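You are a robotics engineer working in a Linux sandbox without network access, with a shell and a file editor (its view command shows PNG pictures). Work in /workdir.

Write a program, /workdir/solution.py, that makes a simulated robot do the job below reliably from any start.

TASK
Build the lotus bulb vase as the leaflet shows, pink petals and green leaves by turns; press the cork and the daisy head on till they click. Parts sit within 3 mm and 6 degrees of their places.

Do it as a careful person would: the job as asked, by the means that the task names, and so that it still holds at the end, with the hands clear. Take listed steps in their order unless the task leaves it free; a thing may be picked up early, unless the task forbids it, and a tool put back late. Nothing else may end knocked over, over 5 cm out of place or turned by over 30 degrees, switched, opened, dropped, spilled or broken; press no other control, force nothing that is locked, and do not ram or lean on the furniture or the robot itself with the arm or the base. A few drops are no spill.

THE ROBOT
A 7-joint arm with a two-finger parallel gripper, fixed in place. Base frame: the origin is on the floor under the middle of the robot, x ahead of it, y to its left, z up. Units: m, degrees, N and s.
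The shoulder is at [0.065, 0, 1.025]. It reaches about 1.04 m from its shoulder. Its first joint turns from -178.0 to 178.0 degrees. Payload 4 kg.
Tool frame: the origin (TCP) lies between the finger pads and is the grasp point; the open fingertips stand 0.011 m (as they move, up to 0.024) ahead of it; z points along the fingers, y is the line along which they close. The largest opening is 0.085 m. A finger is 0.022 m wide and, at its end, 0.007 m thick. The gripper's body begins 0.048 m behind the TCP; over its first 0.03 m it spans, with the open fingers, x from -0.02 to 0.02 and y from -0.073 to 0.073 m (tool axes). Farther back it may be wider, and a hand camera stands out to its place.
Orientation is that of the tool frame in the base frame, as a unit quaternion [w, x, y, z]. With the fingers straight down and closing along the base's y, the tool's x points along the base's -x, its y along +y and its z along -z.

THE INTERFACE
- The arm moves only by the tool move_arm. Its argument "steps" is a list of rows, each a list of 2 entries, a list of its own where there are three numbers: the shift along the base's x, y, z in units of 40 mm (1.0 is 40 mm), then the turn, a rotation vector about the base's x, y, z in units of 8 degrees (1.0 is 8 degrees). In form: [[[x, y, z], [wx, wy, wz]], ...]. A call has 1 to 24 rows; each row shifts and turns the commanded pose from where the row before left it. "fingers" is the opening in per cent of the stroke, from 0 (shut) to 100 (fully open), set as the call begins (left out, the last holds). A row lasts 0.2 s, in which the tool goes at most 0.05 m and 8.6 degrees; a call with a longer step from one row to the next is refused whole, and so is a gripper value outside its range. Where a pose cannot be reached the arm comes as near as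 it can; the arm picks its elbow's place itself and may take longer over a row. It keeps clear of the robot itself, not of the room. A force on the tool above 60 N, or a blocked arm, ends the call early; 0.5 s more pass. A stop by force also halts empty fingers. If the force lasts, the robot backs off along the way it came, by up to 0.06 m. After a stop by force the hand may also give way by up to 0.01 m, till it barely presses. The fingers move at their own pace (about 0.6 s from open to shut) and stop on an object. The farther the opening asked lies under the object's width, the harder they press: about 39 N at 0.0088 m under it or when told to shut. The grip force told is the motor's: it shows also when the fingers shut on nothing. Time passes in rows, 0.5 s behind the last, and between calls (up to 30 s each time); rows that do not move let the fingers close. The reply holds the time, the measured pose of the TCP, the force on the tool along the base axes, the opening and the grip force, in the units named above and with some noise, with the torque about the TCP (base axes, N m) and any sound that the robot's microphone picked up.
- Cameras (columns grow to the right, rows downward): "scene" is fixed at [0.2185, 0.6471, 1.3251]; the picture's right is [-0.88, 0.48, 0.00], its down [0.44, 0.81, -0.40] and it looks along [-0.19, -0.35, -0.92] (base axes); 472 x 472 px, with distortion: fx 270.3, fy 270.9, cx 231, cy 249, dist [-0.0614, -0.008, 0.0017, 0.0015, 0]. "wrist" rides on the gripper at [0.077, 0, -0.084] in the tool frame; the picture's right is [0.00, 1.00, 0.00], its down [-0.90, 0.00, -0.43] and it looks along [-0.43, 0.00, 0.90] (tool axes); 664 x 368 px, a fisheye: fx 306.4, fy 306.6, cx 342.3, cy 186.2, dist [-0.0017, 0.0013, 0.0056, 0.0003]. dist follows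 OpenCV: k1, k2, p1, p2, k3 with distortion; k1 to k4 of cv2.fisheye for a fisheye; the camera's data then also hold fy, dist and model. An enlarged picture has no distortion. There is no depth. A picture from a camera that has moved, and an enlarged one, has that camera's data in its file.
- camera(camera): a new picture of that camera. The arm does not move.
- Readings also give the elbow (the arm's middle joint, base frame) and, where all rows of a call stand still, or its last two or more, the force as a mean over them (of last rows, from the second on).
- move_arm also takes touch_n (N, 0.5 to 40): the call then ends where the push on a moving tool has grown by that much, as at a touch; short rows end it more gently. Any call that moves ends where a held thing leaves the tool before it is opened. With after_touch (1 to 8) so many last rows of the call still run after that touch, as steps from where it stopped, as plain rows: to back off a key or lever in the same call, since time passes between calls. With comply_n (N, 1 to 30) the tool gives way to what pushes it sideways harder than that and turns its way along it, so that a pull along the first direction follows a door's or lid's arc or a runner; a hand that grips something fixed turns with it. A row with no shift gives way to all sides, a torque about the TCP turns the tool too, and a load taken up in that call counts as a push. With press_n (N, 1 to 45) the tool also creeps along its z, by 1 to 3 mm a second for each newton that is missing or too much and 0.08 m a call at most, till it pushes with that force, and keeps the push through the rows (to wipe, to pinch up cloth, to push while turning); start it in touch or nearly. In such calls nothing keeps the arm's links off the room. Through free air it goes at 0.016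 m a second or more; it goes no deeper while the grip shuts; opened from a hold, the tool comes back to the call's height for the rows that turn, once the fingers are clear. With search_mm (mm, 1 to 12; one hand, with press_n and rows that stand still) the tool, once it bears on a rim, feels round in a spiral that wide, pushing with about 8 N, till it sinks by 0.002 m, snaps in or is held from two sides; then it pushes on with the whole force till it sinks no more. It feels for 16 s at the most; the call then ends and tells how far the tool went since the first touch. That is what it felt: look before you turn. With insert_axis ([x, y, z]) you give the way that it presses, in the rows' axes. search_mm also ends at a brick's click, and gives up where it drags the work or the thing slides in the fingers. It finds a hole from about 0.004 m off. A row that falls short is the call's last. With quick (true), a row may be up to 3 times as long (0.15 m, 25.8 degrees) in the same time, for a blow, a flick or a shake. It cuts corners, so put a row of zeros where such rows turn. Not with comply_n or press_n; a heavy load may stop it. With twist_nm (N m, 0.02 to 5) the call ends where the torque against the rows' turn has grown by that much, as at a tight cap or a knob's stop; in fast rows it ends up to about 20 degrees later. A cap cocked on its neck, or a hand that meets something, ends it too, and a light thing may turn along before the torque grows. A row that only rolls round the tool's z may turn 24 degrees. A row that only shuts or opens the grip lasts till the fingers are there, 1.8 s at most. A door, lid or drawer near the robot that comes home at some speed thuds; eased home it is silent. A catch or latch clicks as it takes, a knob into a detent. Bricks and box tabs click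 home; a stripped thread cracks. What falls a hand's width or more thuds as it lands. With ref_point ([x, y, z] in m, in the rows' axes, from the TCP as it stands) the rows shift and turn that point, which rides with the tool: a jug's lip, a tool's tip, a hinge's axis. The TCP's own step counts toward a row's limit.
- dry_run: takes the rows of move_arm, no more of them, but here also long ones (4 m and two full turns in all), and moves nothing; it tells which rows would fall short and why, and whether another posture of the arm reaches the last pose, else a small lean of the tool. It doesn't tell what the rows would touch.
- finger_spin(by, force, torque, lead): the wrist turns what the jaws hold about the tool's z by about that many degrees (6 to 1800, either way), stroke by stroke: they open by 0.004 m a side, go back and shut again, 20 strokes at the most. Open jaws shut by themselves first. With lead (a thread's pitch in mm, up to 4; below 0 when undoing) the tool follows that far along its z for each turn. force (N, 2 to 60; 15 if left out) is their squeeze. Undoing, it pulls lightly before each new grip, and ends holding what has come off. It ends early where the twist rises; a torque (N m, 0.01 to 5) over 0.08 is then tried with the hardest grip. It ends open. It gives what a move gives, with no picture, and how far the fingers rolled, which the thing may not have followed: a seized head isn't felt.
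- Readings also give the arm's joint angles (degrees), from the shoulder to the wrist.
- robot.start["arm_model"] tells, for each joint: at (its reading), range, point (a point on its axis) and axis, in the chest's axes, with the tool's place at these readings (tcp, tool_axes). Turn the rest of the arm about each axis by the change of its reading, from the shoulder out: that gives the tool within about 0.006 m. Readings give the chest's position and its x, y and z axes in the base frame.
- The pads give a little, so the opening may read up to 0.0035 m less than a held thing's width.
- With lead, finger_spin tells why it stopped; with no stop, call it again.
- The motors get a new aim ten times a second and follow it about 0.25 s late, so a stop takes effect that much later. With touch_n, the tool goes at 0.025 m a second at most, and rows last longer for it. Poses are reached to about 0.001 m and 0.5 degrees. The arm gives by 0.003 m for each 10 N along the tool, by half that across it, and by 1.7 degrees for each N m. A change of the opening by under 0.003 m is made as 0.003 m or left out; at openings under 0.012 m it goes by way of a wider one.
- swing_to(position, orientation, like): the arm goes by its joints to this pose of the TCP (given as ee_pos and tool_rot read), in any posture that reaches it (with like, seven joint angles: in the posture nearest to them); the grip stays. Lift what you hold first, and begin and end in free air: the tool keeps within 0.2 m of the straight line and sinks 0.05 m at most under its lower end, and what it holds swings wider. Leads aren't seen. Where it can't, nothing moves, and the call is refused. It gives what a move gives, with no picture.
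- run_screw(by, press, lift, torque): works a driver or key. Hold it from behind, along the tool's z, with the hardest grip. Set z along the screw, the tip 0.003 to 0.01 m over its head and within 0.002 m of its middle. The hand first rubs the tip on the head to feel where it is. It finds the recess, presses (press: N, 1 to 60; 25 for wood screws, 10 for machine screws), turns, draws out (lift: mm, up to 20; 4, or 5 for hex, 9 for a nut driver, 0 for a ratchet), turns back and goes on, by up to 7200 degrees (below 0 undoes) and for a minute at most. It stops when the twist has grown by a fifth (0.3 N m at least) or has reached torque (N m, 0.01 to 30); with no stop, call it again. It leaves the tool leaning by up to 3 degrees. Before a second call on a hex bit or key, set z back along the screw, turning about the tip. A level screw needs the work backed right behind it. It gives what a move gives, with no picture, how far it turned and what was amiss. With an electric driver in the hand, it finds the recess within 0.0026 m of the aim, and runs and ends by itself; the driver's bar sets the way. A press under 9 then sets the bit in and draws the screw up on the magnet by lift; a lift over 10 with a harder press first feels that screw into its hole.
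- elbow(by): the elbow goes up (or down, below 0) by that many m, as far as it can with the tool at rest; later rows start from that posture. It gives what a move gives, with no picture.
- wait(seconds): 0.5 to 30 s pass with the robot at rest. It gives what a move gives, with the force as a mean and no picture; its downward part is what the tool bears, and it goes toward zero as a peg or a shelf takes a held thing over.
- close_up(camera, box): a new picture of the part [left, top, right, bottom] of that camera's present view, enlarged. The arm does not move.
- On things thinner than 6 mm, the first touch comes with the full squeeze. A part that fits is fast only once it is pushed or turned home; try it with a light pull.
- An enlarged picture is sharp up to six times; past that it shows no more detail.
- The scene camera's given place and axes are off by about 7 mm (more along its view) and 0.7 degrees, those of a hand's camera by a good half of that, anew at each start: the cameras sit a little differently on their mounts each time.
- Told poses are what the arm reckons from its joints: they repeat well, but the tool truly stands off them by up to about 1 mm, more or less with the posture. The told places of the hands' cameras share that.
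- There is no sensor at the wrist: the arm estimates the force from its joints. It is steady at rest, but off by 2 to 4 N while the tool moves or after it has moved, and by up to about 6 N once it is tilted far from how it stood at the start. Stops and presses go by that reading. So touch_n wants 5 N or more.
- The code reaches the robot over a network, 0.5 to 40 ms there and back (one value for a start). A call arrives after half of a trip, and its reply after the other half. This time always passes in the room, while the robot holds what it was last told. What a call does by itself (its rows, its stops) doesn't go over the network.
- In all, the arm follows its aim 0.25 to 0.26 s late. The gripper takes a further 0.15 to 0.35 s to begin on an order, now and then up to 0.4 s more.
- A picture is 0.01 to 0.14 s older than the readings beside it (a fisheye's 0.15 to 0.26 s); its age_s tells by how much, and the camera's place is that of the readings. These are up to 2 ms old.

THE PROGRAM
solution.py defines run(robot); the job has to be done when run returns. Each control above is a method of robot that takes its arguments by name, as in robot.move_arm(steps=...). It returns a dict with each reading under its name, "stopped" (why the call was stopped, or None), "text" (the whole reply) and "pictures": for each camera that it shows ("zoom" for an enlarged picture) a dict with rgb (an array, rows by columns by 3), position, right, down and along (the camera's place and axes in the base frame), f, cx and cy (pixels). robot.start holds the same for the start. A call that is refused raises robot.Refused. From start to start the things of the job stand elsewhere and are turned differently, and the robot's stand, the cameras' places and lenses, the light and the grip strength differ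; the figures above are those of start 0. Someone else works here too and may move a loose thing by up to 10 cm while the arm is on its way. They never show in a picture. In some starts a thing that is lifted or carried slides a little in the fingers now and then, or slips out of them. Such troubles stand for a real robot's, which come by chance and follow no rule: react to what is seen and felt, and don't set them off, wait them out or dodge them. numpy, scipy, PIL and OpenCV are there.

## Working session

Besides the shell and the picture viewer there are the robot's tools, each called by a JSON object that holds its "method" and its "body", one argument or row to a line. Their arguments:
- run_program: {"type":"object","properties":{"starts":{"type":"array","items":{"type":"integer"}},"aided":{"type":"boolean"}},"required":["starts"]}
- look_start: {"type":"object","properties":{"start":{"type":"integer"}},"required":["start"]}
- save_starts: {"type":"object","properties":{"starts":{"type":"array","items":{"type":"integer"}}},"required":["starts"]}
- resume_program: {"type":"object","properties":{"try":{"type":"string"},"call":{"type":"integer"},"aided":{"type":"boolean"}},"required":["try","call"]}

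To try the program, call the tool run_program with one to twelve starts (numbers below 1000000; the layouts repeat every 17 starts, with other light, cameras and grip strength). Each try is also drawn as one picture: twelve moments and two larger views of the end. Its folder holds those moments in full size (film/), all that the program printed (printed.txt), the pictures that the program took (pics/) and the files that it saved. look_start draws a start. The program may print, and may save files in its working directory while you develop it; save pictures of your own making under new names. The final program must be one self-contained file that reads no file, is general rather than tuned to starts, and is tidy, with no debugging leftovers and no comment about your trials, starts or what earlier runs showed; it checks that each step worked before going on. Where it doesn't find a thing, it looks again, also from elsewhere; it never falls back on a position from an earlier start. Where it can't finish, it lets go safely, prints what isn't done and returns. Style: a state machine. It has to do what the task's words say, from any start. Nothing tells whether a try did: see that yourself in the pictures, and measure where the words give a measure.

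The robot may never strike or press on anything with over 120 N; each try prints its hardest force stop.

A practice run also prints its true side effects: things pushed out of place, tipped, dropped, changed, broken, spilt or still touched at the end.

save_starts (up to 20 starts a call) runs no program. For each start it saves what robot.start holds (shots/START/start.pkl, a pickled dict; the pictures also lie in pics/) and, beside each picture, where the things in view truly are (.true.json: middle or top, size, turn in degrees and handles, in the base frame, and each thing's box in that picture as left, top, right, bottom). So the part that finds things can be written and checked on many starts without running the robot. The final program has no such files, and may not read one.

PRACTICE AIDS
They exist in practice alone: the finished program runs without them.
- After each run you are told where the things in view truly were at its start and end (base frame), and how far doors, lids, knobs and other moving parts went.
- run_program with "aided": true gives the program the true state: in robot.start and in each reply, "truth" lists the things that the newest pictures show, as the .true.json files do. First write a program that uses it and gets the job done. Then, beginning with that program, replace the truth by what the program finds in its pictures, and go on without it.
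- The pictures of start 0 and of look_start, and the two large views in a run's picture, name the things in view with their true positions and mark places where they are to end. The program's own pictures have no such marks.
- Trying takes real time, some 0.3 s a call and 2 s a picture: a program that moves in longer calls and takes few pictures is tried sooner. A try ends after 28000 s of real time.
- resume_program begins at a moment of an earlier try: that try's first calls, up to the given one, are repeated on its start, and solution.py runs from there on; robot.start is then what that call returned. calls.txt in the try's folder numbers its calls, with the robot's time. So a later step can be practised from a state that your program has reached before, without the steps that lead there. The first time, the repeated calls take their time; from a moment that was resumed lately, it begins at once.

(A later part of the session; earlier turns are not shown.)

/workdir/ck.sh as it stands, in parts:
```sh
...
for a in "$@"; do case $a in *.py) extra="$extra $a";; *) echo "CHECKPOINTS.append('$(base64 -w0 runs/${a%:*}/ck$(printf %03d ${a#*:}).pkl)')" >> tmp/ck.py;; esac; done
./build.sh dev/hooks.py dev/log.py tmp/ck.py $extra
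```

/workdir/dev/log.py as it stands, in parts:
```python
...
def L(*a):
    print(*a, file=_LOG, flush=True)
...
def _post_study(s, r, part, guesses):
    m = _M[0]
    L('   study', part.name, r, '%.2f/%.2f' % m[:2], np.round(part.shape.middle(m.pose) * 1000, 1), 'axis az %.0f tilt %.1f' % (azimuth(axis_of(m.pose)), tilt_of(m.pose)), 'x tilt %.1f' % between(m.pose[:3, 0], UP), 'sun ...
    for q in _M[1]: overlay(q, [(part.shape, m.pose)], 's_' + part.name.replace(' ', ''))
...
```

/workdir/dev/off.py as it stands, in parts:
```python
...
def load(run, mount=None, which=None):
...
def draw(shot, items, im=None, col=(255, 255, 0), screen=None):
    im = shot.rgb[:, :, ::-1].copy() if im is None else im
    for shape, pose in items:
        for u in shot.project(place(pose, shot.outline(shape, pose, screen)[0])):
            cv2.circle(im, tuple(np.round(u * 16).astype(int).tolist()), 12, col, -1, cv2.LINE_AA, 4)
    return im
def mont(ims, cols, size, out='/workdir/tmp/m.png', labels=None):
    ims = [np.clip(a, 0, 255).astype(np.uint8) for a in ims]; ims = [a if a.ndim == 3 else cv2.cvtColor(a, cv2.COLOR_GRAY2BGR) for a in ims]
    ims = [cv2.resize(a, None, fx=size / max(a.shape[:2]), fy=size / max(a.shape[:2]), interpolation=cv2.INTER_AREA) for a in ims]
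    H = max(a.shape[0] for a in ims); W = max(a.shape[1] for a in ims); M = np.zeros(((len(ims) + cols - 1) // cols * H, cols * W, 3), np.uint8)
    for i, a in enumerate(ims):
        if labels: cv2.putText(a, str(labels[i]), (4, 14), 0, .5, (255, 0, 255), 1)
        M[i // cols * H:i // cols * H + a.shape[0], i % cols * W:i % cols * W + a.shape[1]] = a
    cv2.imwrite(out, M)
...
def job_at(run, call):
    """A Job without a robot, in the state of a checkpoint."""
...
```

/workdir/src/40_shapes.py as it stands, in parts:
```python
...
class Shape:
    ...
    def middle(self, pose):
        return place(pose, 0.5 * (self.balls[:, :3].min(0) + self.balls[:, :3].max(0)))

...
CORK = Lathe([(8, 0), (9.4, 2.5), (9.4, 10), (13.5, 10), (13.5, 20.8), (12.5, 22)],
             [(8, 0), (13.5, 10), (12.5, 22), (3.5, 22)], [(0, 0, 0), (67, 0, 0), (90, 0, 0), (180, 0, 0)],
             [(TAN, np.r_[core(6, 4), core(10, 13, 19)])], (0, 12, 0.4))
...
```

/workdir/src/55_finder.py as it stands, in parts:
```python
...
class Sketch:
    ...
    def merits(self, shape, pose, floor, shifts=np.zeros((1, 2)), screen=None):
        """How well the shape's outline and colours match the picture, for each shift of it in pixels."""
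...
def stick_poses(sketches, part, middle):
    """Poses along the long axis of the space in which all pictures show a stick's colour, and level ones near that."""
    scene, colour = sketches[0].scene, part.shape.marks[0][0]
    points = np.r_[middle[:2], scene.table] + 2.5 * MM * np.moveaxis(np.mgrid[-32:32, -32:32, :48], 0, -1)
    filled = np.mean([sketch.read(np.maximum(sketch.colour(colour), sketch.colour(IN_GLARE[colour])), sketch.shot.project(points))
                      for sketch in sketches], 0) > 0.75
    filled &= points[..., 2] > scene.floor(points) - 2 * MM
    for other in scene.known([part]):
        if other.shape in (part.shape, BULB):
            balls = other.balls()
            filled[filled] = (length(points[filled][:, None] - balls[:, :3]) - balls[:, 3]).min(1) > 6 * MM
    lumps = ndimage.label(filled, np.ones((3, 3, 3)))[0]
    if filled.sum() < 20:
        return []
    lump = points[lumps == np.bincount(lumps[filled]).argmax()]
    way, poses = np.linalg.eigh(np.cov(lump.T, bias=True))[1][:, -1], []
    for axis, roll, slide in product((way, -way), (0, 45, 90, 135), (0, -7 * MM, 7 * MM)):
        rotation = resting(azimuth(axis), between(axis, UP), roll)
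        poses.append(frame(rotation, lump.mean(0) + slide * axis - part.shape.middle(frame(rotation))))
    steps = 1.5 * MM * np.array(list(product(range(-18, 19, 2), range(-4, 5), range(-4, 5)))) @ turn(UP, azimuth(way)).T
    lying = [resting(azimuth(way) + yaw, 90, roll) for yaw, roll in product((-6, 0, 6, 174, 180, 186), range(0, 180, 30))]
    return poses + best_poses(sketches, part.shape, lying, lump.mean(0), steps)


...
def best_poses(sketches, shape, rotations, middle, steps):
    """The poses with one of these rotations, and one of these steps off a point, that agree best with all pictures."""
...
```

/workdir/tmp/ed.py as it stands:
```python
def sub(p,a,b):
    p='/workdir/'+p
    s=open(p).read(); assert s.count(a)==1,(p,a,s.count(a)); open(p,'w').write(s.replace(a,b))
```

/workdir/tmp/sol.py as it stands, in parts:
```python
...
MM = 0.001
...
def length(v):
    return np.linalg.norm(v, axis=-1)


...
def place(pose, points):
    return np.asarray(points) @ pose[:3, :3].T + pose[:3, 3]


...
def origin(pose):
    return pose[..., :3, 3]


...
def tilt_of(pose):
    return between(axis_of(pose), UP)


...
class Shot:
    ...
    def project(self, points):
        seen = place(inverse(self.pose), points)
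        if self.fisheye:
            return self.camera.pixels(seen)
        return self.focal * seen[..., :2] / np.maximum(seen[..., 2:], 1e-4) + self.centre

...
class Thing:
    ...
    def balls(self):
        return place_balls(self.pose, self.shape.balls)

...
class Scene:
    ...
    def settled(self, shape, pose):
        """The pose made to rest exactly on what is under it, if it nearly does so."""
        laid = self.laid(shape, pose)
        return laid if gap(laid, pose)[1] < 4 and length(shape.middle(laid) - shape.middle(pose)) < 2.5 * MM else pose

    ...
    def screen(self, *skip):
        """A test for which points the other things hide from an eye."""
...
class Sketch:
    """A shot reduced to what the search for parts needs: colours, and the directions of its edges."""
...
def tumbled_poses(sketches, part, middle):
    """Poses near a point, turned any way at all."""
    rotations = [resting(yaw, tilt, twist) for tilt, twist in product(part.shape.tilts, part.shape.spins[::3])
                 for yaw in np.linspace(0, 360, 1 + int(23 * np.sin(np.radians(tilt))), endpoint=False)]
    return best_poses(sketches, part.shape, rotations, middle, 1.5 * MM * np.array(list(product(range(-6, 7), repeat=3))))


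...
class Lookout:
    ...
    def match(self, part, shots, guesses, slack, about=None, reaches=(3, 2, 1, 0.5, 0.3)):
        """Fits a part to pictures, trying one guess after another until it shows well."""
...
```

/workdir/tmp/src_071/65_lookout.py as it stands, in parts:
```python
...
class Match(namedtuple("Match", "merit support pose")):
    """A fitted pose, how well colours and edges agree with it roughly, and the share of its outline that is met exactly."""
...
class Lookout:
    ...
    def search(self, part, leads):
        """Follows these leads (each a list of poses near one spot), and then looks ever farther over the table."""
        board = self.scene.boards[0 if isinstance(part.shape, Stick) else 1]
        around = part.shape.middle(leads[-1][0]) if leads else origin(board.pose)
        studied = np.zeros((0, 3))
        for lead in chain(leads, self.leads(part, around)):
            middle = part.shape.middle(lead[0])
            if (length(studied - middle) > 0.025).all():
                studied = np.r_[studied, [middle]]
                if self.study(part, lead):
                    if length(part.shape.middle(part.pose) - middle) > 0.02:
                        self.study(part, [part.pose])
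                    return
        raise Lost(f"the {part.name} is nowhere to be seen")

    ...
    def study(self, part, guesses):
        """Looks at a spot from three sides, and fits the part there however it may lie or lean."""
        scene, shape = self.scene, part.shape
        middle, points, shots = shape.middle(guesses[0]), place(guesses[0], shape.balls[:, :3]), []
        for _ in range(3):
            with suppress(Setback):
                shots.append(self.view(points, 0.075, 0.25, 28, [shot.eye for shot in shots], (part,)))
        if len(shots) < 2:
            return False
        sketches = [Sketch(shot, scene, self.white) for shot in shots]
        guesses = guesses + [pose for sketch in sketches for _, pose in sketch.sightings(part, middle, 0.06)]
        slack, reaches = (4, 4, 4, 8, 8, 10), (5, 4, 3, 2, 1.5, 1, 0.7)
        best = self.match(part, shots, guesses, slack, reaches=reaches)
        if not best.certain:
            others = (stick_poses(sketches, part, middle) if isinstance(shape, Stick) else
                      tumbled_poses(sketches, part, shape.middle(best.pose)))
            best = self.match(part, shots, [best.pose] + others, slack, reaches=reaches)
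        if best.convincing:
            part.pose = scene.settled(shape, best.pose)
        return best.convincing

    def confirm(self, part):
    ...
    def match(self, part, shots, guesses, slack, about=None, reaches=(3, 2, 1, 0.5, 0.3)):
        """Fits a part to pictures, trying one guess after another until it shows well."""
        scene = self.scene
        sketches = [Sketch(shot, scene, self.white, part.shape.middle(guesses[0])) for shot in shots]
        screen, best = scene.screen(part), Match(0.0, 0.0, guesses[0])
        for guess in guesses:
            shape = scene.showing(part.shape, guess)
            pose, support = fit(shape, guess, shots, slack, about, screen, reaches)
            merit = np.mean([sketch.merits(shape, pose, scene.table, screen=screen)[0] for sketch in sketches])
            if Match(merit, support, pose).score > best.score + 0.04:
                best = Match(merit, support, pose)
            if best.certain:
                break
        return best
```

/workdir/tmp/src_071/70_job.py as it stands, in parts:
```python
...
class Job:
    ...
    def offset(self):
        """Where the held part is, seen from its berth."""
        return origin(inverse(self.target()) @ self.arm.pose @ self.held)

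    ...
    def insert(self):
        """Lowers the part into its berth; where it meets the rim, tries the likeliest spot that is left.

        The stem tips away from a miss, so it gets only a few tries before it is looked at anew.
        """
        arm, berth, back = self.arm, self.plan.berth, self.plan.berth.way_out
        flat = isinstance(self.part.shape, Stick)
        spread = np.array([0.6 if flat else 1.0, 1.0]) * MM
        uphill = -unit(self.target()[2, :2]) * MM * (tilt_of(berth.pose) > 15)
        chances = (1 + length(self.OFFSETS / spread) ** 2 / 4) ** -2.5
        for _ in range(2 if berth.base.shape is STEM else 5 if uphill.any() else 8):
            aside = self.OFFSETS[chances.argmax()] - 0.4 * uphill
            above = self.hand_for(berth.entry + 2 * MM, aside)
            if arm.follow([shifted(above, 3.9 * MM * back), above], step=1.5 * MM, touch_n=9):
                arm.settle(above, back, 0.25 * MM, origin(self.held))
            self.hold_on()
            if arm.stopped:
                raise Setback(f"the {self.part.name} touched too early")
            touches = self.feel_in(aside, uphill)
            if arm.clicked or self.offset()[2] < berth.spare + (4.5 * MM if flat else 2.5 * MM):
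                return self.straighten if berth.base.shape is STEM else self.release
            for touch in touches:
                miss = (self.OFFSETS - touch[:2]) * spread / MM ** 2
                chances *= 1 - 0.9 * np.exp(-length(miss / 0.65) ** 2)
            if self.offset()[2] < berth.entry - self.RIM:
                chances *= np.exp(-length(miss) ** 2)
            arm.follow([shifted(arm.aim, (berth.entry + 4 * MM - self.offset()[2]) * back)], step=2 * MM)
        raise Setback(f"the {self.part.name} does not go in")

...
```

```bash
cd /workdir; python3 - <<'E'
import sys; sys.path.insert(0,'tmp')
from ed import sub
sub('src/70_job.py','''            if arm.clicked or self.offset()[2] < berth.spare + (4.5 * MM if flat else 2.5 * MM):''','''            if arm.clicked or self.offset()[2] < berth.spare + (4.5 if flat or self.part.shape is CORK else 2.5) * MM:''')
E
cat /tmp/bash_jobs.1000/7a09efb9fe96/stdout | tail -n +13; grep "study small" runs/072_start155/log.txt | head -3 | cut -c1-200; grep -n "class Ring" -A48 src/40_shapes.py; sed -n '/^def tumbled_poses/,$p' src/55_finder.py; sed -n '/^class Scene/,$p' src/50_scene.py
```

```text
0.62 0.95 0.58 0.99 runs/070_start138 [('0.83', array([261., 588., 760.])), ('0.81', array([609., 243., 760.]))] 2.3s
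0.68 0.97 0.68 0.97 runs/056_start77 [('0.92', array([150., 502., 760.])), ('0.85', array([495., 148., 760.]))] 2.1s
   study small ring False 0.27/0.15 [449.6 417.7 852.5] axis az -23 tilt 40.1 x tilt 129.1 sunk -50.0 from [452. 412. 857.] shots [32, 33, 34] cpu 74
   study small ring False 0.38/0.38 [475.2 376.4 784.2] axis az 176 tilt 9.5 x tilt 99.2 sunk 1.4 from [451. 413. 790.] shots [35, 36, 37] cpu 81
   study small ring False 0.34/0.07 [375.2 175.9 763.9] axis az 1 tilt 59.5 x tilt 149.4 sunk 14.6 from [366. 170. 763.] shots [40, 41, 42] cpu 89
187:class Ring(Shape):
188-    """Pearls with spacers between them; the origin is the ring's middle."""
189-    rests, spins, tilts = [(0, 0, 0)], np.arange(0, 25, 4), range(0, 61, 10)
190-
191-    def __init__(self, radius, pearl, count):
192-        self.radius, self.pearl = radius * MM, pearl * MM
193-        self.balls = beads(self.radius * heading(np.linspace(0, 360, 2 * count, endpoint=False)), self.pearl)
194-        self.marks, self.patch = [(WHITE, self.balls[::2, :3])], (radius - pearl, radius + pearl, 0.35)
195-
196-    def outline(self, eye):
197-        middles = self.balls[::2, :3]
198-        sight = unit(eye - middles)
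199-        tangent = np.cross(UP, middles)
200-        across = unit(np.cross(tangent, sight))
201-        beside = np.cross(sight, across)
202-        pieces = []
203-        for angle in np.radians(np.add.outer([0, 180], [-30, -15, 0, 15, 30]).ravel()):
204-            outward = np.cos(angle) * across + np.sin(angle) * beside
205-            pieces.append((middles + self.pearl * outward, np.cross(sight, outward), outward))
206-        return joined(pieces)
207-
208-
209-class Stick(Shape):
210-    """A petal or leaf: x across its width, y through its thickness, z from its foot to its tip."""
211-    turns = np.array([0, 180])
212-    rests, patch = [(0, 90, 10), (2.7, 90, 10), (90, 90, 0)], (0, 16, 0.08)
213-
214-    def __init__(self, size, tint, colour, sunk=0):
215-        self.tint = tint
216-        self.above = lru_cache(None)(lambda sunk: Stick(size, tint, colour, sunk))
217-        self.marks = [(colour, MM * np.array(list(product((-5, 0, 5), [0], np.linspace(16, size - 14, 6)))))]
218-        side = ([(9, sunk)] if sunk else [(7.4, 0), (9, 1.6)]) + [(9, size - 32), (7.8, size - 21), (5.5, size - 10.5), (0, size)]
219-        self.corners = np.array([(x, 0, z) for x, z in side + [(-x, z) for x, z in side[-2::-1]]]) * [0.99, 1, 1] * MM
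220-        widths, heights = zip(*side)
221-        self.balls = np.array([(share * (np.interp(z, heights, widths) - 1), 0, z, 1)
222-                               for z in np.linspace(1, size - 2, size // 5) for share in (-1, 0, 1)]) * MM
223-
224-    def outline(self, eye):
225-        front = np.array([0, np.sign(eye[1]) * MM, 0])
226-        pieces = []
227-        for a, b in zip(self.corners, np.roll(self.corners, -1, 0)):
228-            outward = unit(np.cross([0, 1, 0], b - a))
229-            face = -front if outward @ (eye - a) > 0 else front
230-            pieces.append(line(a + face, b + face, outward, 0.6 * MM if a[2] == b[2] else 1.5 * MM))
231-        return joined(pieces)
232-
233-    def allow_corners(self, *heights):
234-        """Adds the grips for a stick that lies on one face, with a corner of the fingertips reaching past the other.
235-
def tumbled_poses(sketches, part, middle):
    """Poses near a point, turned any way at all."""
    rotations = [resting(yaw, tilt, twist) for tilt, twist in product(part.shape.tilts, part.shape.spins[::3])
                 for yaw in np.linspace(0, 360, 1 + int(23 * np.sin(np.radians(tilt))), endpoint=False)]
    return best_poses(sketches, part.shape, rotations, middle, 1.5 * MM * np.array(list(product(range(-6, 7), repeat=3))))


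def best_poses(sketches, shape, rotations, middle, steps):
    """The poses with one of these rotations, and one of these steps off a point, that agree best with all pictures."""
    shifts, found = [sketch.shot.project(middle + steps) - sketch.shot.project(middle) for sketch in sketches], []
    for rotation in rotations:
        pose = frame(rotation, middle - shape.middle(frame(rotation)))
        merits = sum(sketch.merits(shape, pose, sketch.scene.table, shift) for sketch, shift in zip(sketches, shifts))
        found.append(Sighting(merits.max(), shifted(pose, steps[merits.argmax()])))
    return [pose for _, pose in sorted(found, key=first, reverse=True)[:10]]
class Scene:
    """The table and everything known to be on it."""
    NEAR, BATCH = 0.02, 100

    def __init__(self, table):
        self.table, self.ground = table, Thing("table", Shape(), frame())
        self.disc, self.leaflet = Thing("disc", DISC), Thing("leaflet", Leaflet())
        self.boards = [Thing("petal board", PETAL_BOARD), Thing("trimmings board", TRIMMINGS_BOARD)]
        self.parts = [Thing(name, shape) for name, shape in
                      [("large ring", LARGE_RING), ("bulb", BULB), ("small ring", SMALL_RING), ("cork", CORK)] +
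                      4 * [("petal", PETAL)] + 4 * [("leaf", LEAF)] + [("stem", STEM), ("daisy", DAISY)]]

    def known(self, skip=()):
        return [thing for thing in [self.disc, self.leaflet] + self.boards + self.parts
                if thing.pose is not None and thing not in skip]

    def floor(self, points):
        """The height of the table, board, holder or disc under each point."""
        height = np.full(points.shape[:-1], self.table)
        for thing in self.known([self.leaflet]):
            for planes in thing.solids():
                over = depth_in(planes[:-1], points) < 0
                height = np.where(over, np.maximum(height, -planes[-1, 3]), height)
        return height

    def inland(self, points):
        """How far points are behind the boards' near sides, which lie along the table's edge."""
        axes = np.array([thing.pose[:3, 1] for thing in [self.leaflet] + self.boards])
        away = unit(np.sign(axes @ axes[0]) @ axes)
        return points @ away - min(origin(board.pose) @ away for board in self.boards) + 0.13

    def sunk(self, shape, pose):
        """How far the shape reaches into what is under it."""
        balls = place_balls(pose, shape.balls)
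        return (self.floor(balls[:, :3]) + balls[:, 3] - balls[:, 2]).max()

    def dropped(self, shape, pose):
        """The pose moved up or down until the shape rests on what is under it."""
        return shifted(pose, UP * self.sunk(shape, pose))

    def laid(self, shape, pose):
        """The pose turned and lowered into the nearest way of resting on a level floor."""
        middle = frame(origin=shape.middle(pose))
        ups = np.array([resting(0, tilt, twist + angle)[2] for tilt, twist, sunk in shape.rests if not sunk for angle in shape.turns])
        up = pose[:3, :3] @ ups[(ups @ pose[2, :3]).argmax()]
        return self.dropped(shape, middle @ frame(swing(up, UP)) @ inverse(middle) @ pose)

    def settled(self, shape, pose):
        """The pose made to rest exactly on what is under it, if it nearly does so."""
        laid = self.laid(shape, pose)
        return laid if gap(laid, pose)[1] < 4 and length(shape.middle(laid) - shape.middle(pose)) < 2.5 * MM else pose

    def room_for(self, part, pose):
        """The gap between a part at this pose and the nearest other part."""
        balls = place_balls(pose, part.shape.balls)
        others = np.concatenate([thing.balls() for thing in self.known([part])])
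        return np.min(length(balls[:, None, :3] - others[:, :3]) - balls[:, 3:] - others[:, 3], initial=self.NEAR)

    def showing(self, shape, pose):
        """The shape without the part of it that stands in a slot."""
        sunk = round(self.sunk(shape, pose) / MM)
        return shape.above(sunk if sunk > 3 and tilt_of(pose) < 35 else 0)

    def free_mouths(self, base):
        """The slots of a thing that no part stands in or lies on."""
        taken = np.concatenate([thing.balls() for thing in self.known()] + [np.zeros((0, 4))])[:, :3]
        return [mouth for mouth in base.shape.mouths if (length(taken - place(base.pose, origin(mouth))) > 6 * MM).all()]

    def screen(self, *skip):
        """A test for which points the other things hide from an eye."""
        balls = np.concatenate([thing.balls() for thing in self.known(skip)] + [np.zeros((0, 4))])
        balls[:, 3] = np.maximum(balls[:, 3] + 0.5 * MM, 3 * MM)
        solids = [planes for thing in self.known(skip + (self.leaflet,)) for planes in thing.solids()]

        def hidden(points, eye):
            sight, middles = unit(points - eye), balls[:, :3] - eye
            ahead = sight @ middles.T
            crossed = (middles ** 2).sum(1) - ahead ** 2 < balls[:, 3] ** 2
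            behind = (crossed & (ahead > 0) & (ahead < length(points - eye)[:, None] + balls[:, 3] - 2 * MM)).any(1)
            for planes, back in product(solids, (0, 5 * MM, 12 * MM)):
                behind |= depth_in(planes, points - back * sight) < -0.5 * MM
            return behind
        return hidden

    def claims(self, path, part):
        """Whether a line of sight ends on the leaflet, on the bulb or on another part of the same kind."""
        for thing in self.known([part]):
            if thing is self.leaflet and depth_in(thing.solids()[0], path).min() < -Leaflet.MARGIN:
                return True
            if thing.shape in (BULB, part.shape):
                balls = thing.balls()
                if (length(path[:, None] - balls[:, :3]) - np.maximum(balls[:, 3], 4 * MM)).min() < 0:
                    return True
        return False

    def gaps(self, hands, opening, skip=(), load=np.zeros((0, 4))):
        """For each hand pose, the gap from the hand and its load to the table and to each thing."""
        if len(hands) > self.BATCH:
            return np.concatenate([self.gaps(hands[at:at + self.BATCH], opening, skip, load) for at in range(0, len(hands), self.BATCH)])
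        body = np.r_[beads(hand_dots(opening), 0), load]
        points = body[:, :3] @ hands[:, :3, :3].transpose(0, 2, 1) + origin(hands)[:, None]
        radii = np.broadcast_to(body[:, 3], points.shape[:2])
        columns = [(points[..., 2] - radii).min(1) - self.table]
        for thing in self.known(skip):
            nearest = np.full(len(hands), self.NEAR)
            for planes in thing.solids():
                low = points[..., 2] - radii < self.NEAR - planes[-1, 3]
                np.minimum.at(nearest, np.nonzero(low)[0], depth_in(planes, points[low]) - radii[low])
            if len(thing.shape.balls):
                nearest = np.minimum(nearest, self.ball_gaps(thing.balls(), hands, opening, load))
            columns.append(nearest)
        return np.stack(columns, 1)

    def ball_gaps(self, balls, hands, opening, load):
        middle = balls[:, :3].mean(0)
        balls = np.r_[[[*middle, (length(balls[:, :3] - middle) + balls[:, 3]).max()]], balls]
        local = np.concatenate([(balls[:, :3] - origin(hands)[:, None]) @ hands[:, :3, :3],
                                np.broadcast_to(balls[:, 3:], (len(hands), len(balls), 1))], 2)

        def gaps(some):
            nearest = box_gaps(some, opening).min(-1)
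            if len(load):
                nearest = np.minimum(nearest, (length(some[..., None, :3] - load[:, :3]) - load[:, 3]).min(-1) - some[..., 3])
            return nearest

        nearest = np.full(len(hands), self.NEAR)
        close = gaps(local[:, 0]) < self.NEAR
        if close.any():
            nearest[close] = gaps(local[close, 1:]).min(1)
        return nearest
```

```bash
cd /workdir; cat > tmp/a.py <<'E'
import sys; sys.path.insert(0,'dev')
from off import *
run='runs/072_start155'
job=job_at(run,160); sc=job.scene; part=sc.parts[2]; part.pose=None
S=load(run,job.camera.mount,which=[32,33,34,35,36,37]); shots=[S[n] for n in (35,36,37)]
sk=[Sketch(s,sc,job.lookout.white) for s in shots]
mid=np.array([.482,.378,.787])
ps=tumbled_poses(sk,part,mid)
slack, reaches = (4, 4, 4, 8, 8, 10), (5, 4, 3, 2, 1.5, 1, 0.7)
for p in ps[:5]:
    m=job.lookout.match(part,shots,[p],slack,reaches=reaches); print(origin(p)*1e3,'%.0f'%tilt_of(p),'->','%.2f/%.2f'%m[:2],origin(m.pose)*1e3,'%.1f'%tilt_of(m.pose))
m=job.lookout.match(part,shots,ps,slack,reaches=reaches)
mont([draw(s,[(part.shape,m.pose)],col=(255,0,0),screen=sc.screen(part)) for s in S.values()],3,500)
E
python3 tmp/a.py; cat /tmp/bash_jobs.1000/7a09efb9fe96/stdout | tail -n +15
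```

```text
[486.5 369.  796. ] 50 -> 0.39/0.31 [487.35 371.17 797.51] 51.2
[485.  376.5 796. ] 30 -> 0.49/0.48 [485.11 376.51 795.39] 27.7
[486.5 369.  796. ] 60 -> 0.39/0.34 [486.63 370.07 794.54] 60.0
[474.5 369.  796. ] 60 -> 0.33/0.24 [475.2  369.18 796.16] 59.0
[486.5 370.5 793. ] 60 -> 0.36/0.32 [486.22 371.95 793.38] 58.2
```

View /workdir/tmp/m.png

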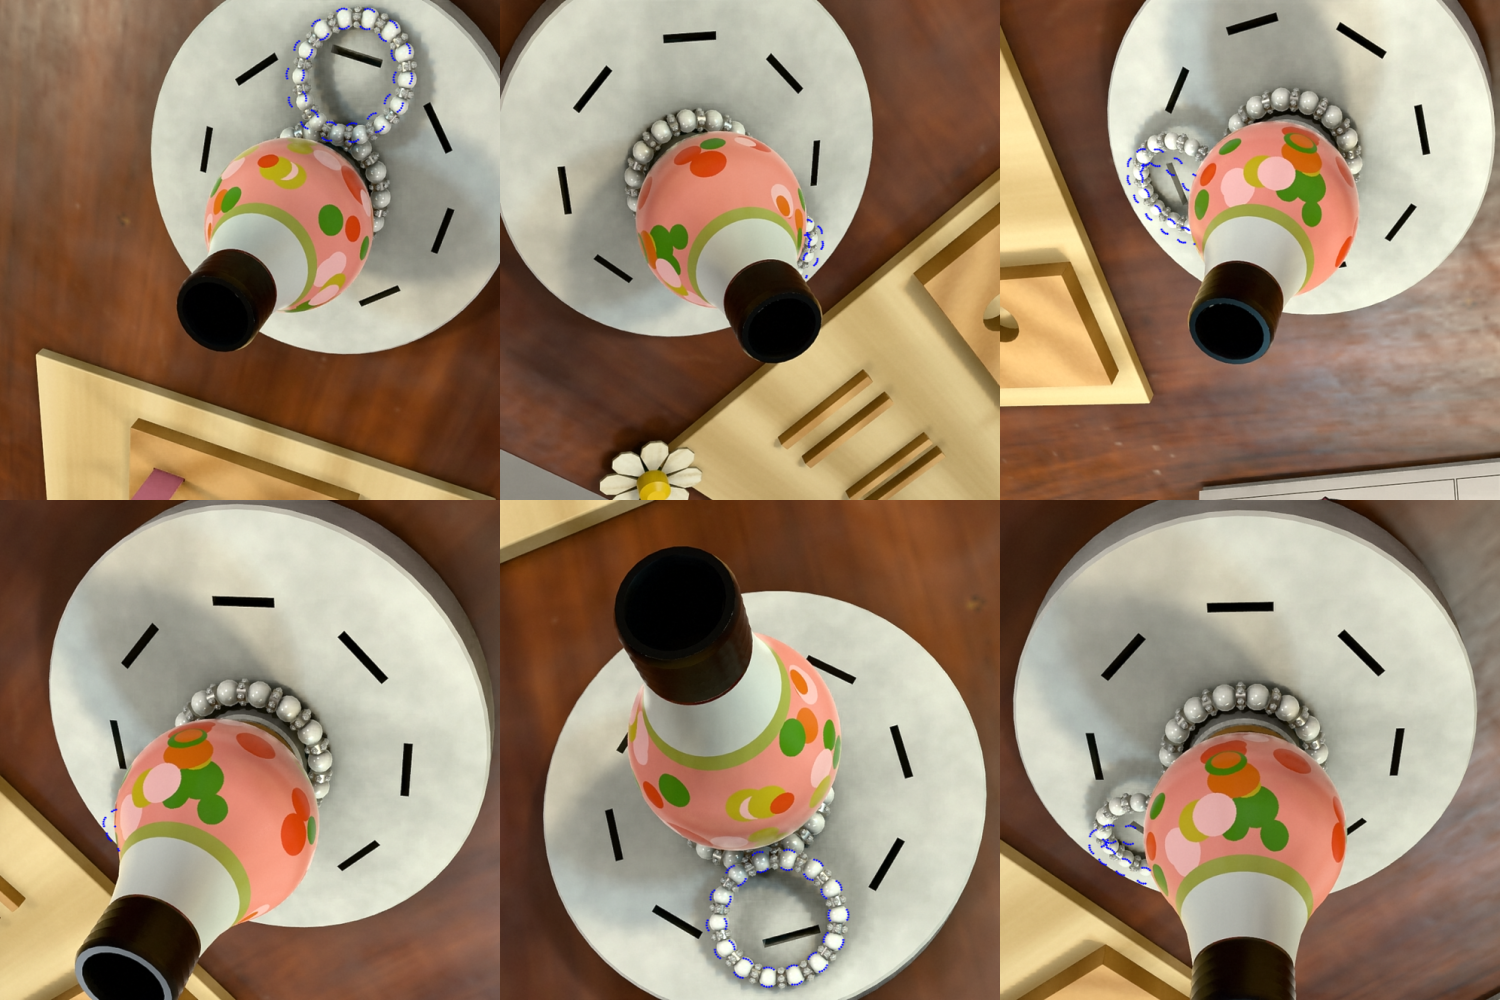

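```bash
cd /workdir; python3 - <<'E'
import sys; sys.path.insert(0,'tmp')
from ed import sub
sub('src/65_lookout.py','''                if self.study(part, lead):
                    if length(part.shape.middle(part.pose) - middle) > 0.02:
                        self.study(part, [part.pose])
                    return
''','''                best = self.study(part, lead)
                if best.score > self.FAINT and length(part.shape.middle(best.pose) - middle) > 0.02:
                    closer = self.study(part, [best.pose])
                    best = closer if closer.convincing else best
                if best.convincing:
                    part.pose = self.scene.settled(part.shape, best.pose)
                    return
''')
sub('src/65_lookout.py','''        if len(shots) < 2:
            return False
''','''        if len(shots) < 2:
            return Match(0.0, 0.0, guesses[0])
''')
sub('src/65_lookout.py','''            best = self.match(part, shots, [best.pose] + others, slack, reaches=reaches)
        if best.convincing:
            part.pose = scene.settled(shape, best.pose)
        return best.convincing
''','''            best = self.match(part, shots, [best.pose] + others, slack, reaches=reaches)
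        return best
''')
sub('src/65_lookout.py','''            if Match(merit, support, pose).score > best.score + 0.04:
''','''            buried = place(pose, shape.balls[:, :3])[:, 2].min() < scene.table - 4 * MM
            if not buried and Match(merit, support, pose).score > best.score + 0.04:
''')
sub('src/55_finder.py','''    return best_poses(sketches, part.shape, rotations, middle,''','''    return best_poses(sketches, part, rotations, middle,''')
sub('src/55_finder.py','''best_poses(sketches, part.shape, lying,''','''best_poses(sketches, part, lying,''')
sub('src/55_finder.py','''def best_poses(sketches, shape, rotations, middle, steps):''','''def best_poses(sketches, part, rotations, middle, steps):''')
sub('src/55_finder.py','''    shifts, found = [sketch.shot.project(middle + steps) - sketch.shot.project(middle) for sketch in sketches], []
''','''    shape, scene = part.shape, sketches[0].scene
    shifts, found = [sketch.shot.project(middle + steps) - sketch.shot.project(middle) for sketch in sketches], []
''')
sub('src/55_finder.py','''sketch.merits(shape, pose, sketch.scene.table, shift)''','''sketch.merits(shape, pose, scene.table, shift)''')
sub('dev/log.py',"L('   study', part.name, r, ","L('   study', part.name, r.convincing, ")
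E
cat tmp/study_off.py; grep -n -B22 "hand did not get" runs/072_start164/log.txt | tail -30 | cut -c1-230;  cat /tmp/bash_jobs.1000/7a09efb9fe96/stdout | tail -n +15
```

```text
import sys,re,os; sys.path.insert(0,'/workdir/dev')
from off import *
def cases(runs,names):
    for run in runs:
        if not os.path.exists(run+'/log.txt'): continue
        call=None
        for l in open(run+'/log.txt'):
            if l.startswith('LOCATE'): call=int(re.search(r'#(\d+)',l).group(1))
            m=re.match(r'   study (\w+(?: ring)?) (\w+) ([\d.]+)/([\d.]+) \[([^\]]+)\].* from \[([^\]]+)\] shots \[([^\]]+)\]',l)
            if m and m.group(1) in names and call:
                yield run,call,m.group(1),m.group(2)=='True',float(m.group(3)),float(m.group(4)),np.array(m.group(5).split(),float)/1e3,np.array(m.group(6).split(),float)/1e3,eval('['+m.group(7)+']')
def redo(run,call,name,frm,ns):
    job=job_at(run,call); sc=job.scene
    part=next(p for p in sc.parts if p.name==name and p.pose is None)
    shots=list(load(run,job.camera.mount,ns).values())
    if shots[0].camera.lens is None: pass
    it=iter(shots); job.lookout.view=lambda *a,**k: next(it,None) or (_ for _ in ()).throw(Setback())
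    g=part.last if part.last is not None else frame()
    g=shifted(g,frm-part.shape.middle(g)); M=[]
    m0=job.lookout.match
    job.lookout.match=lambda *a,**k:(M.append(m0(*a,**k)),M[-1])[1]
    t=time.time(); r=job.lookout.study(part,[g]); b=M[-1]
    return r,b,part,shots,time.time()-t
if __name__=='__main__':
    k,n=int(sys.argv[1]),int(sys.argv[2]); ims=[]
    for i,(run,call,name,ok,me,su,mid,frm,ns) in enumerate(cases(sys.argv[3:],('petal','leaf'))):
        if i%n!=k: continue
        try: r,b,part,shots,t=redo(run,call,name,frm,ns)
        except Exception as e: print(run,ns,'ERR',repr(e)[:80]); continue
        print(run[5:],ns[0],name,'was',ok,me,su,'now',r,'%.2f %.2f'%b[:2],'moved %.1f'%(length(part.shape.middle(b.pose)-mid)*1e3),(part.shape.middle(b.pose)*1e3).round(),'tilt %.0f/%.0f'%(tilt_of(b.pose),between(b.pose[:3,0],UP)),'%.0fs'%t,flush=True)
795-     #940 5 {} z804.2 F [1.0, -2.6, 10.0] w24.0 0.2 |  | stops so far: 1, the hardest at 60 N
796-     #941 3 {'fingers': 10.588235294117649} z804.5 F [1.2, -1.3, 10.3] w17.7 30.3 |  | stops so far: 1, the hardest at 60 N
797-     #942 7 {} z824.2 F [0.7, -1.1, 2.8] w17.7 30.1 |  | stops so far: 1, the hardest at 60 N
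798-CARRY leaf #942 cpu 272
799-     #943 17 {} z824.4 F [-1.3, -1.0, -1.9] w8.1 0.0 | stopped in row 17: the held thing left the tool | stops so far: 1, the hardest at 60 N
800:RECOVER leaf #943 cpu 272 the hand did not get where it should (stopped in row 17: the held thing left the tool; the commanded pose is now the measured one)
--
808-     #951 22 {} z932.5 F [0.7, 0.5, -0.3] w39.9 0.1 |  | stops so far: 1, the hardest at 60 N
809-     #954 8 {} z972.2 F [1.4, -0.1, 0.7] w39.9 0.1 |  | stops so far: 1, the hardest at 60 N
810-   study leaf True 1.02/0.78 [453.8 420.8 766.2] axis az -8 tilt 98.0 x tilt 85.2 sunk 0.2 from [379. 431. 811.] shots [181, 182, 183] cpu 278
811-     #957 4 {} z927.3 F [0.6, -0.4, 2.0] w39.9 0.0 |  | stops so far: 1, the hardest at 60 N
812-     #960 22 {} z913.2 F [0.2, -0.4, 1.2] w39.9 0.1 |  | stops so far: 1, the hardest at 60 N
813-     #963 6 {} z917.4 F [0.9, -0.2, 0.2] w39.9 0.1 |  | stops so far: 1, the hardest at 60 N
814-   study leaf True 1.15/0.69 [454.4 420.8 765.4] axis az -8 tilt 99.1 x tilt 83.5 sunk 0.9 from [454. 421. 766.] shots [184, 185, 186] cpu 285
815-CHOOSE leaf #965 cpu 286
816-APPROACH leaf #965 cpu 286
817-   plan w18 cost 9.65 lean 31->40 roll 53->-38 final ('trimmings board', None) [ 0.  26.6  2.9] pitch 130 open 24 cpu 288
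818-     #966 3 {'fingers': 28.235294117647054} z917.6 F [1.1, -0.2, 0.4] w24.0 0.1 |  | stops so far: 1, the hardest at 60 N
819-     #967 21 {} z834.0 F [0.6, 0.0, 0.4] w24.0 0.1 |  | stops so far: 1, the hardest at 60 N
820-   confirm leaf True 1.08/0.94 [453.8 421.1 765.4] tilt 99.0 moved [-0.6  0.4  0.1] shot 187
821-GRASP leaf #970 cpu 288
822-     #971 3 {} z814.9 F [-0.9, -0.5, 0.7] w24.0 0.1 |  | stops so far: 1, the hardest at 60 N
823-     #972 5 {'touch_n': 7} z798.5 F [0.6, -0.1, 1.5] w24.0 0.1 |  | stops so far: 1, the hardest at 60 N
824-     #973 9 {'touch_n': 9} z799.5 F [1.1, -0.4, 1.7] w24.0 0.0 |  | stops so far: 1, the hardest at 60 N
825-     #974 3 {'touch_n': 7} z796.6 F [0.1, 0.0, 1.5] w24.0 0.0 |  | stops so far: 1, the hardest at 60 N
826-     #975 5 {} z792.0 F [-0.7, -0.7, 6.9] w24.0 0.0 |  | stops so far: 1, the hardest at 60 N
827-     #976 3 {'fingers': 10.588235294117649} z792.4 F [0.2, 1.7, 7.0] w18.3 25.5 |  | stops so far: 1, the hardest at 60 N
828-     #977 7 {} z813.4 F [0.3, -0.2, 1.2] w18.0 26.1 |  | stops so far: 1, the hardest at 60 N
829-CARRY leaf #977 cpu 288
830:RECOVER leaf #977 cpu 294 the hand did not get where it should (no way there)
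```

```bash
cd /workdir; n=$(grep -n "hardest at 60" runs/072_start164/log.txt | head -1 | cut -d: -f1); sed -n "$((n-14)),$((n+4))p" runs/072_start164/log.txt | cut -c1-260; sed -n '/^RECOVER leaf #977/,/^APPROACH stem/p' runs/072_start164/log.txt | grep -v "^     #\|^       at" | cut -c1-170 | head -30; sed -n '/def allow_corners/,/^class Disc/p' src/40_shapes.py; grep -n "^PETAL\|^LEAF\b\|^LEAF\.\|^for stick" -A1 src/40_shapes.py
```

```text
STAND_BACK leaf #627 cpu 167
LOCATE leaf #630 cpu 167
   study leaf True 0.99/0.96 [305.  394.6 778.1] axis az -75 tilt 90.2 x tilt 90.0 sunk 1.2 from [303. 392. 779.] shots [128, 129, 130] cpu 173
CHOOSE leaf #641 cpu 173
APPROACH leaf #641 cpu 173
   plan w18 cost 3.00 lean 25->65 roll -66->161 final ('petal board', None) [ -0.  -27.5  33.2] pitch 65 open 24 cpu 175
   confirm leaf True 1.10/0.85 [305.3 394.4 779.2] tilt 90.0 moved [ 0.4 -0.3 -0. ] shot 131
GRASP leaf #647 cpu 175
     #649 5 {'touch_n': 7} z809.6 F [0.8, 0.1, 1.8] w24.0 0.1 |  | 
     #650 8 {'touch_n': 9} z809.7 F [1.4, -0.3, 0.9] w24.0 0.1 |  | 
     #651 8 {'touch_n': 9} z809.8 F [0.6, -0.5, 2.3] w24.0 0.0 |  | 
     #652 8 {'touch_n': 9} z809.0 F [0.4, 0.4, 2.2] w24.0 0.1 |  | 
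     #653 2 {'touch_n': 7} z806.6 F [1.0, -0.2, 1.6] w24.0 0.1 |  | 
     #654 5 {} z804.2 F [0.0, -1.2, 11.1] w24.0 1.0 |  | 
     #655 3 {'fingers': 10.588235294117649} z805.9 F [1.0, -0.5, 2.6] w7.2 0.0 | stopped in row 1: the force on the tool passed its limit at 60 N (the readings are from after the stop) | stops so far: 1, the hardest at 60 N
RECOVER leaf #655 cpu 175 the fingers missed the leaf
STAND_BACK leaf #655 cpu 175
     #656 3 {'fingers': 17.88235294117647} z805.7 F [0.0, -0.4, 4.7] w15.3 0.2 |  | stops so far: 1, the hardest at 60 N
     #657 5 {} z833.3 F [0.9, 0.6, 1.0] w15.3 0.2 |  | stops so far: 1, the hardest at 60 N
RECOVER leaf #977 cpu 294 the hand did not get where it should (no way there)
   short 383.00
BACK_OUT leaf #977 cpu 294
PUT_DOWN leaf #978 cpu 296
STAND_BACK leaf #984 cpu 298
LOCATE leaf #987 cpu 298
   study leaf True 1.15/0.82 [262.5 479.6 779. ] axis az 178 tilt 90.8 x tilt 86.6 sunk 0.8 from [263. 479. 780.] shots [188, 189, 190] cpu 299
CHOOSE leaf #997 cpu 299
APPROACH leaf #997 cpu 299
   plan w18 cost 3.50 lean 12->12 roll 124->-92 final ('trimmings board', None) [ -0.  -26.9  38.7] pitch 102 open 24 cpu 301
   confirm leaf True 0.91/0.71 [262.2 479.7 779.2] tilt 90.0 moved [-0.3  0.1  0. ] shot 191
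GRASP leaf #1004 cpu 302
CARRY leaf #1010 cpu 302
   measure leaf 0.98/0.83 [ 0.29 -0.38 -1.11] mm [-0.2 -0.8 -0.4] deg shot 193 of 1 off axis [61]
SET_DOWN leaf #1018 cpu 305
RELEASE leaf #1019 cpu 305
   short -0.35
APPROACH leaf #1022 cpu 305
   plan w18 cost 1.08 lean 60->7 roll 145->137 final ('disc', 3) [ 0.  16.6 48.4] pitch 30 open 32 cpu 305
   confirm leaf True 0.99/0.82 [548.9  95.5 776.2] tilt 90.0 moved [ 0.7 -0.3  0. ] shot 195
GRASP leaf #1028 cpu 305
CARRY leaf #1034 cpu 305
   measure leaf 1.02/0.98 [ 0.05 -1.21 -0.64] mm [-2.3 -0.   0.1] deg shot 197 of 1 off axis [65]
INSERT leaf #1040 cpu 306
RELEASE leaf #1053 cpu 306
   short -0.29
CHECK leaf #1056 cpu 306
   measure leaf 1.06/0.99 [-0.11  0.03 -0.56] mm [ 4.9 -0.1 -0.9] deg shot 200 of 1 off axis [48]
   off [-0.11  0.   -0.56] mm [ 1.9 -0.1 -0.9] deg
CHOOSE leaf #1061 cpu 306
    def allow_corners(self, *heights):
        """Adds the grips for a stick that lies on one face, with a corner of the fingertips reaching past the other.

        Where there is no room under the stick, the corners are pressed on the floor, which holds less well.
        """
        deep = [(slant, 5, 1.0) for slant in (-60, -50, -40, -30, -15, 15, 30, 45)]
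        shallow = [(-40, -1, 7.0), (-25, -1, 3.0), (-12, -1, 3.5), (12, -1, 3.5), (25, -1, 3.0), (40, -1, 7.0)]
        for height, (slant, depth, cost), sign in product(heights, deep + shallow, (-1, 1)):
            rotation = turn(UP, 90) @ turn([0, 1, 0], sign * (90 + slant)) @ hand_turn(0)
            down = np.array([0, -sign * MM, 0])
            hand = hand_at(rotation, height * MM * UP + depth * down, fingertip(18 * MM), np.sign(sign * slant) * 11 * MM)
            self.add_grip(hand, 18, cost + abs(height - heights[0]) / 20, 7 * down @ rotation * (depth < 0))


class Slots(Shape):
    """Slots for sticks; each mouth is a pose with its x axis along the slot."""
    tint = staticmethod(darkness)

    def __init__(self, mouths):
        self.mouths, pieces = mouths, []
        for mouth, sign in product(mouths, (-1, 1)):
            beside, out = MM * mouth[:3, :2].T
            side, end = origin(mouth) + sign * 1.32 * out, origin(mouth) + sign * 9.33 * beside
            pieces.append(line(side - 8.5 * beside, side + 8.5 * beside, sign * unit(out), 1.5 * MM))
            pieces.append(line(end - 0.6 * out, end + 0.6 * out, sign * unit(beside), 0.39 * MM))
        self.edges = joined(pieces)

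    def outline(self, eye):
        return self.edges


class Disc(Slots):
337:PETAL, LEAF = Stick(88, pinkness, PINK), Stick(66, greenness, LEAF_GREEN)
338:PETAL.allow(40, 18, [6], np.arange(-30, 31, 5), side=90)
339:LEAF.allow(30, 18, [6], np.arange(-30, 31, 5), side=90)
340:LEAF.allow(30, 18, [4], np.arange(-20, 21, 5), asides=(-6, 6), side=90)
341:PETAL.allow_corners(44, 55, 28, 12)
342:LEAF.allow_corners(33, 22, 10)
343-
--
346:PETAL_BOARD = Board([(0, 0, 200, 130, 18)], product((-75, -25, 25, 75), (-40, 40), [18]))
347-TRIMMINGS_BOARD = Board([(0, 70, 220, 70, 20)] + [(x, -45, 6, 60, 15) for x in (-76.7, -53.3, -4.2, 14.2)])
```

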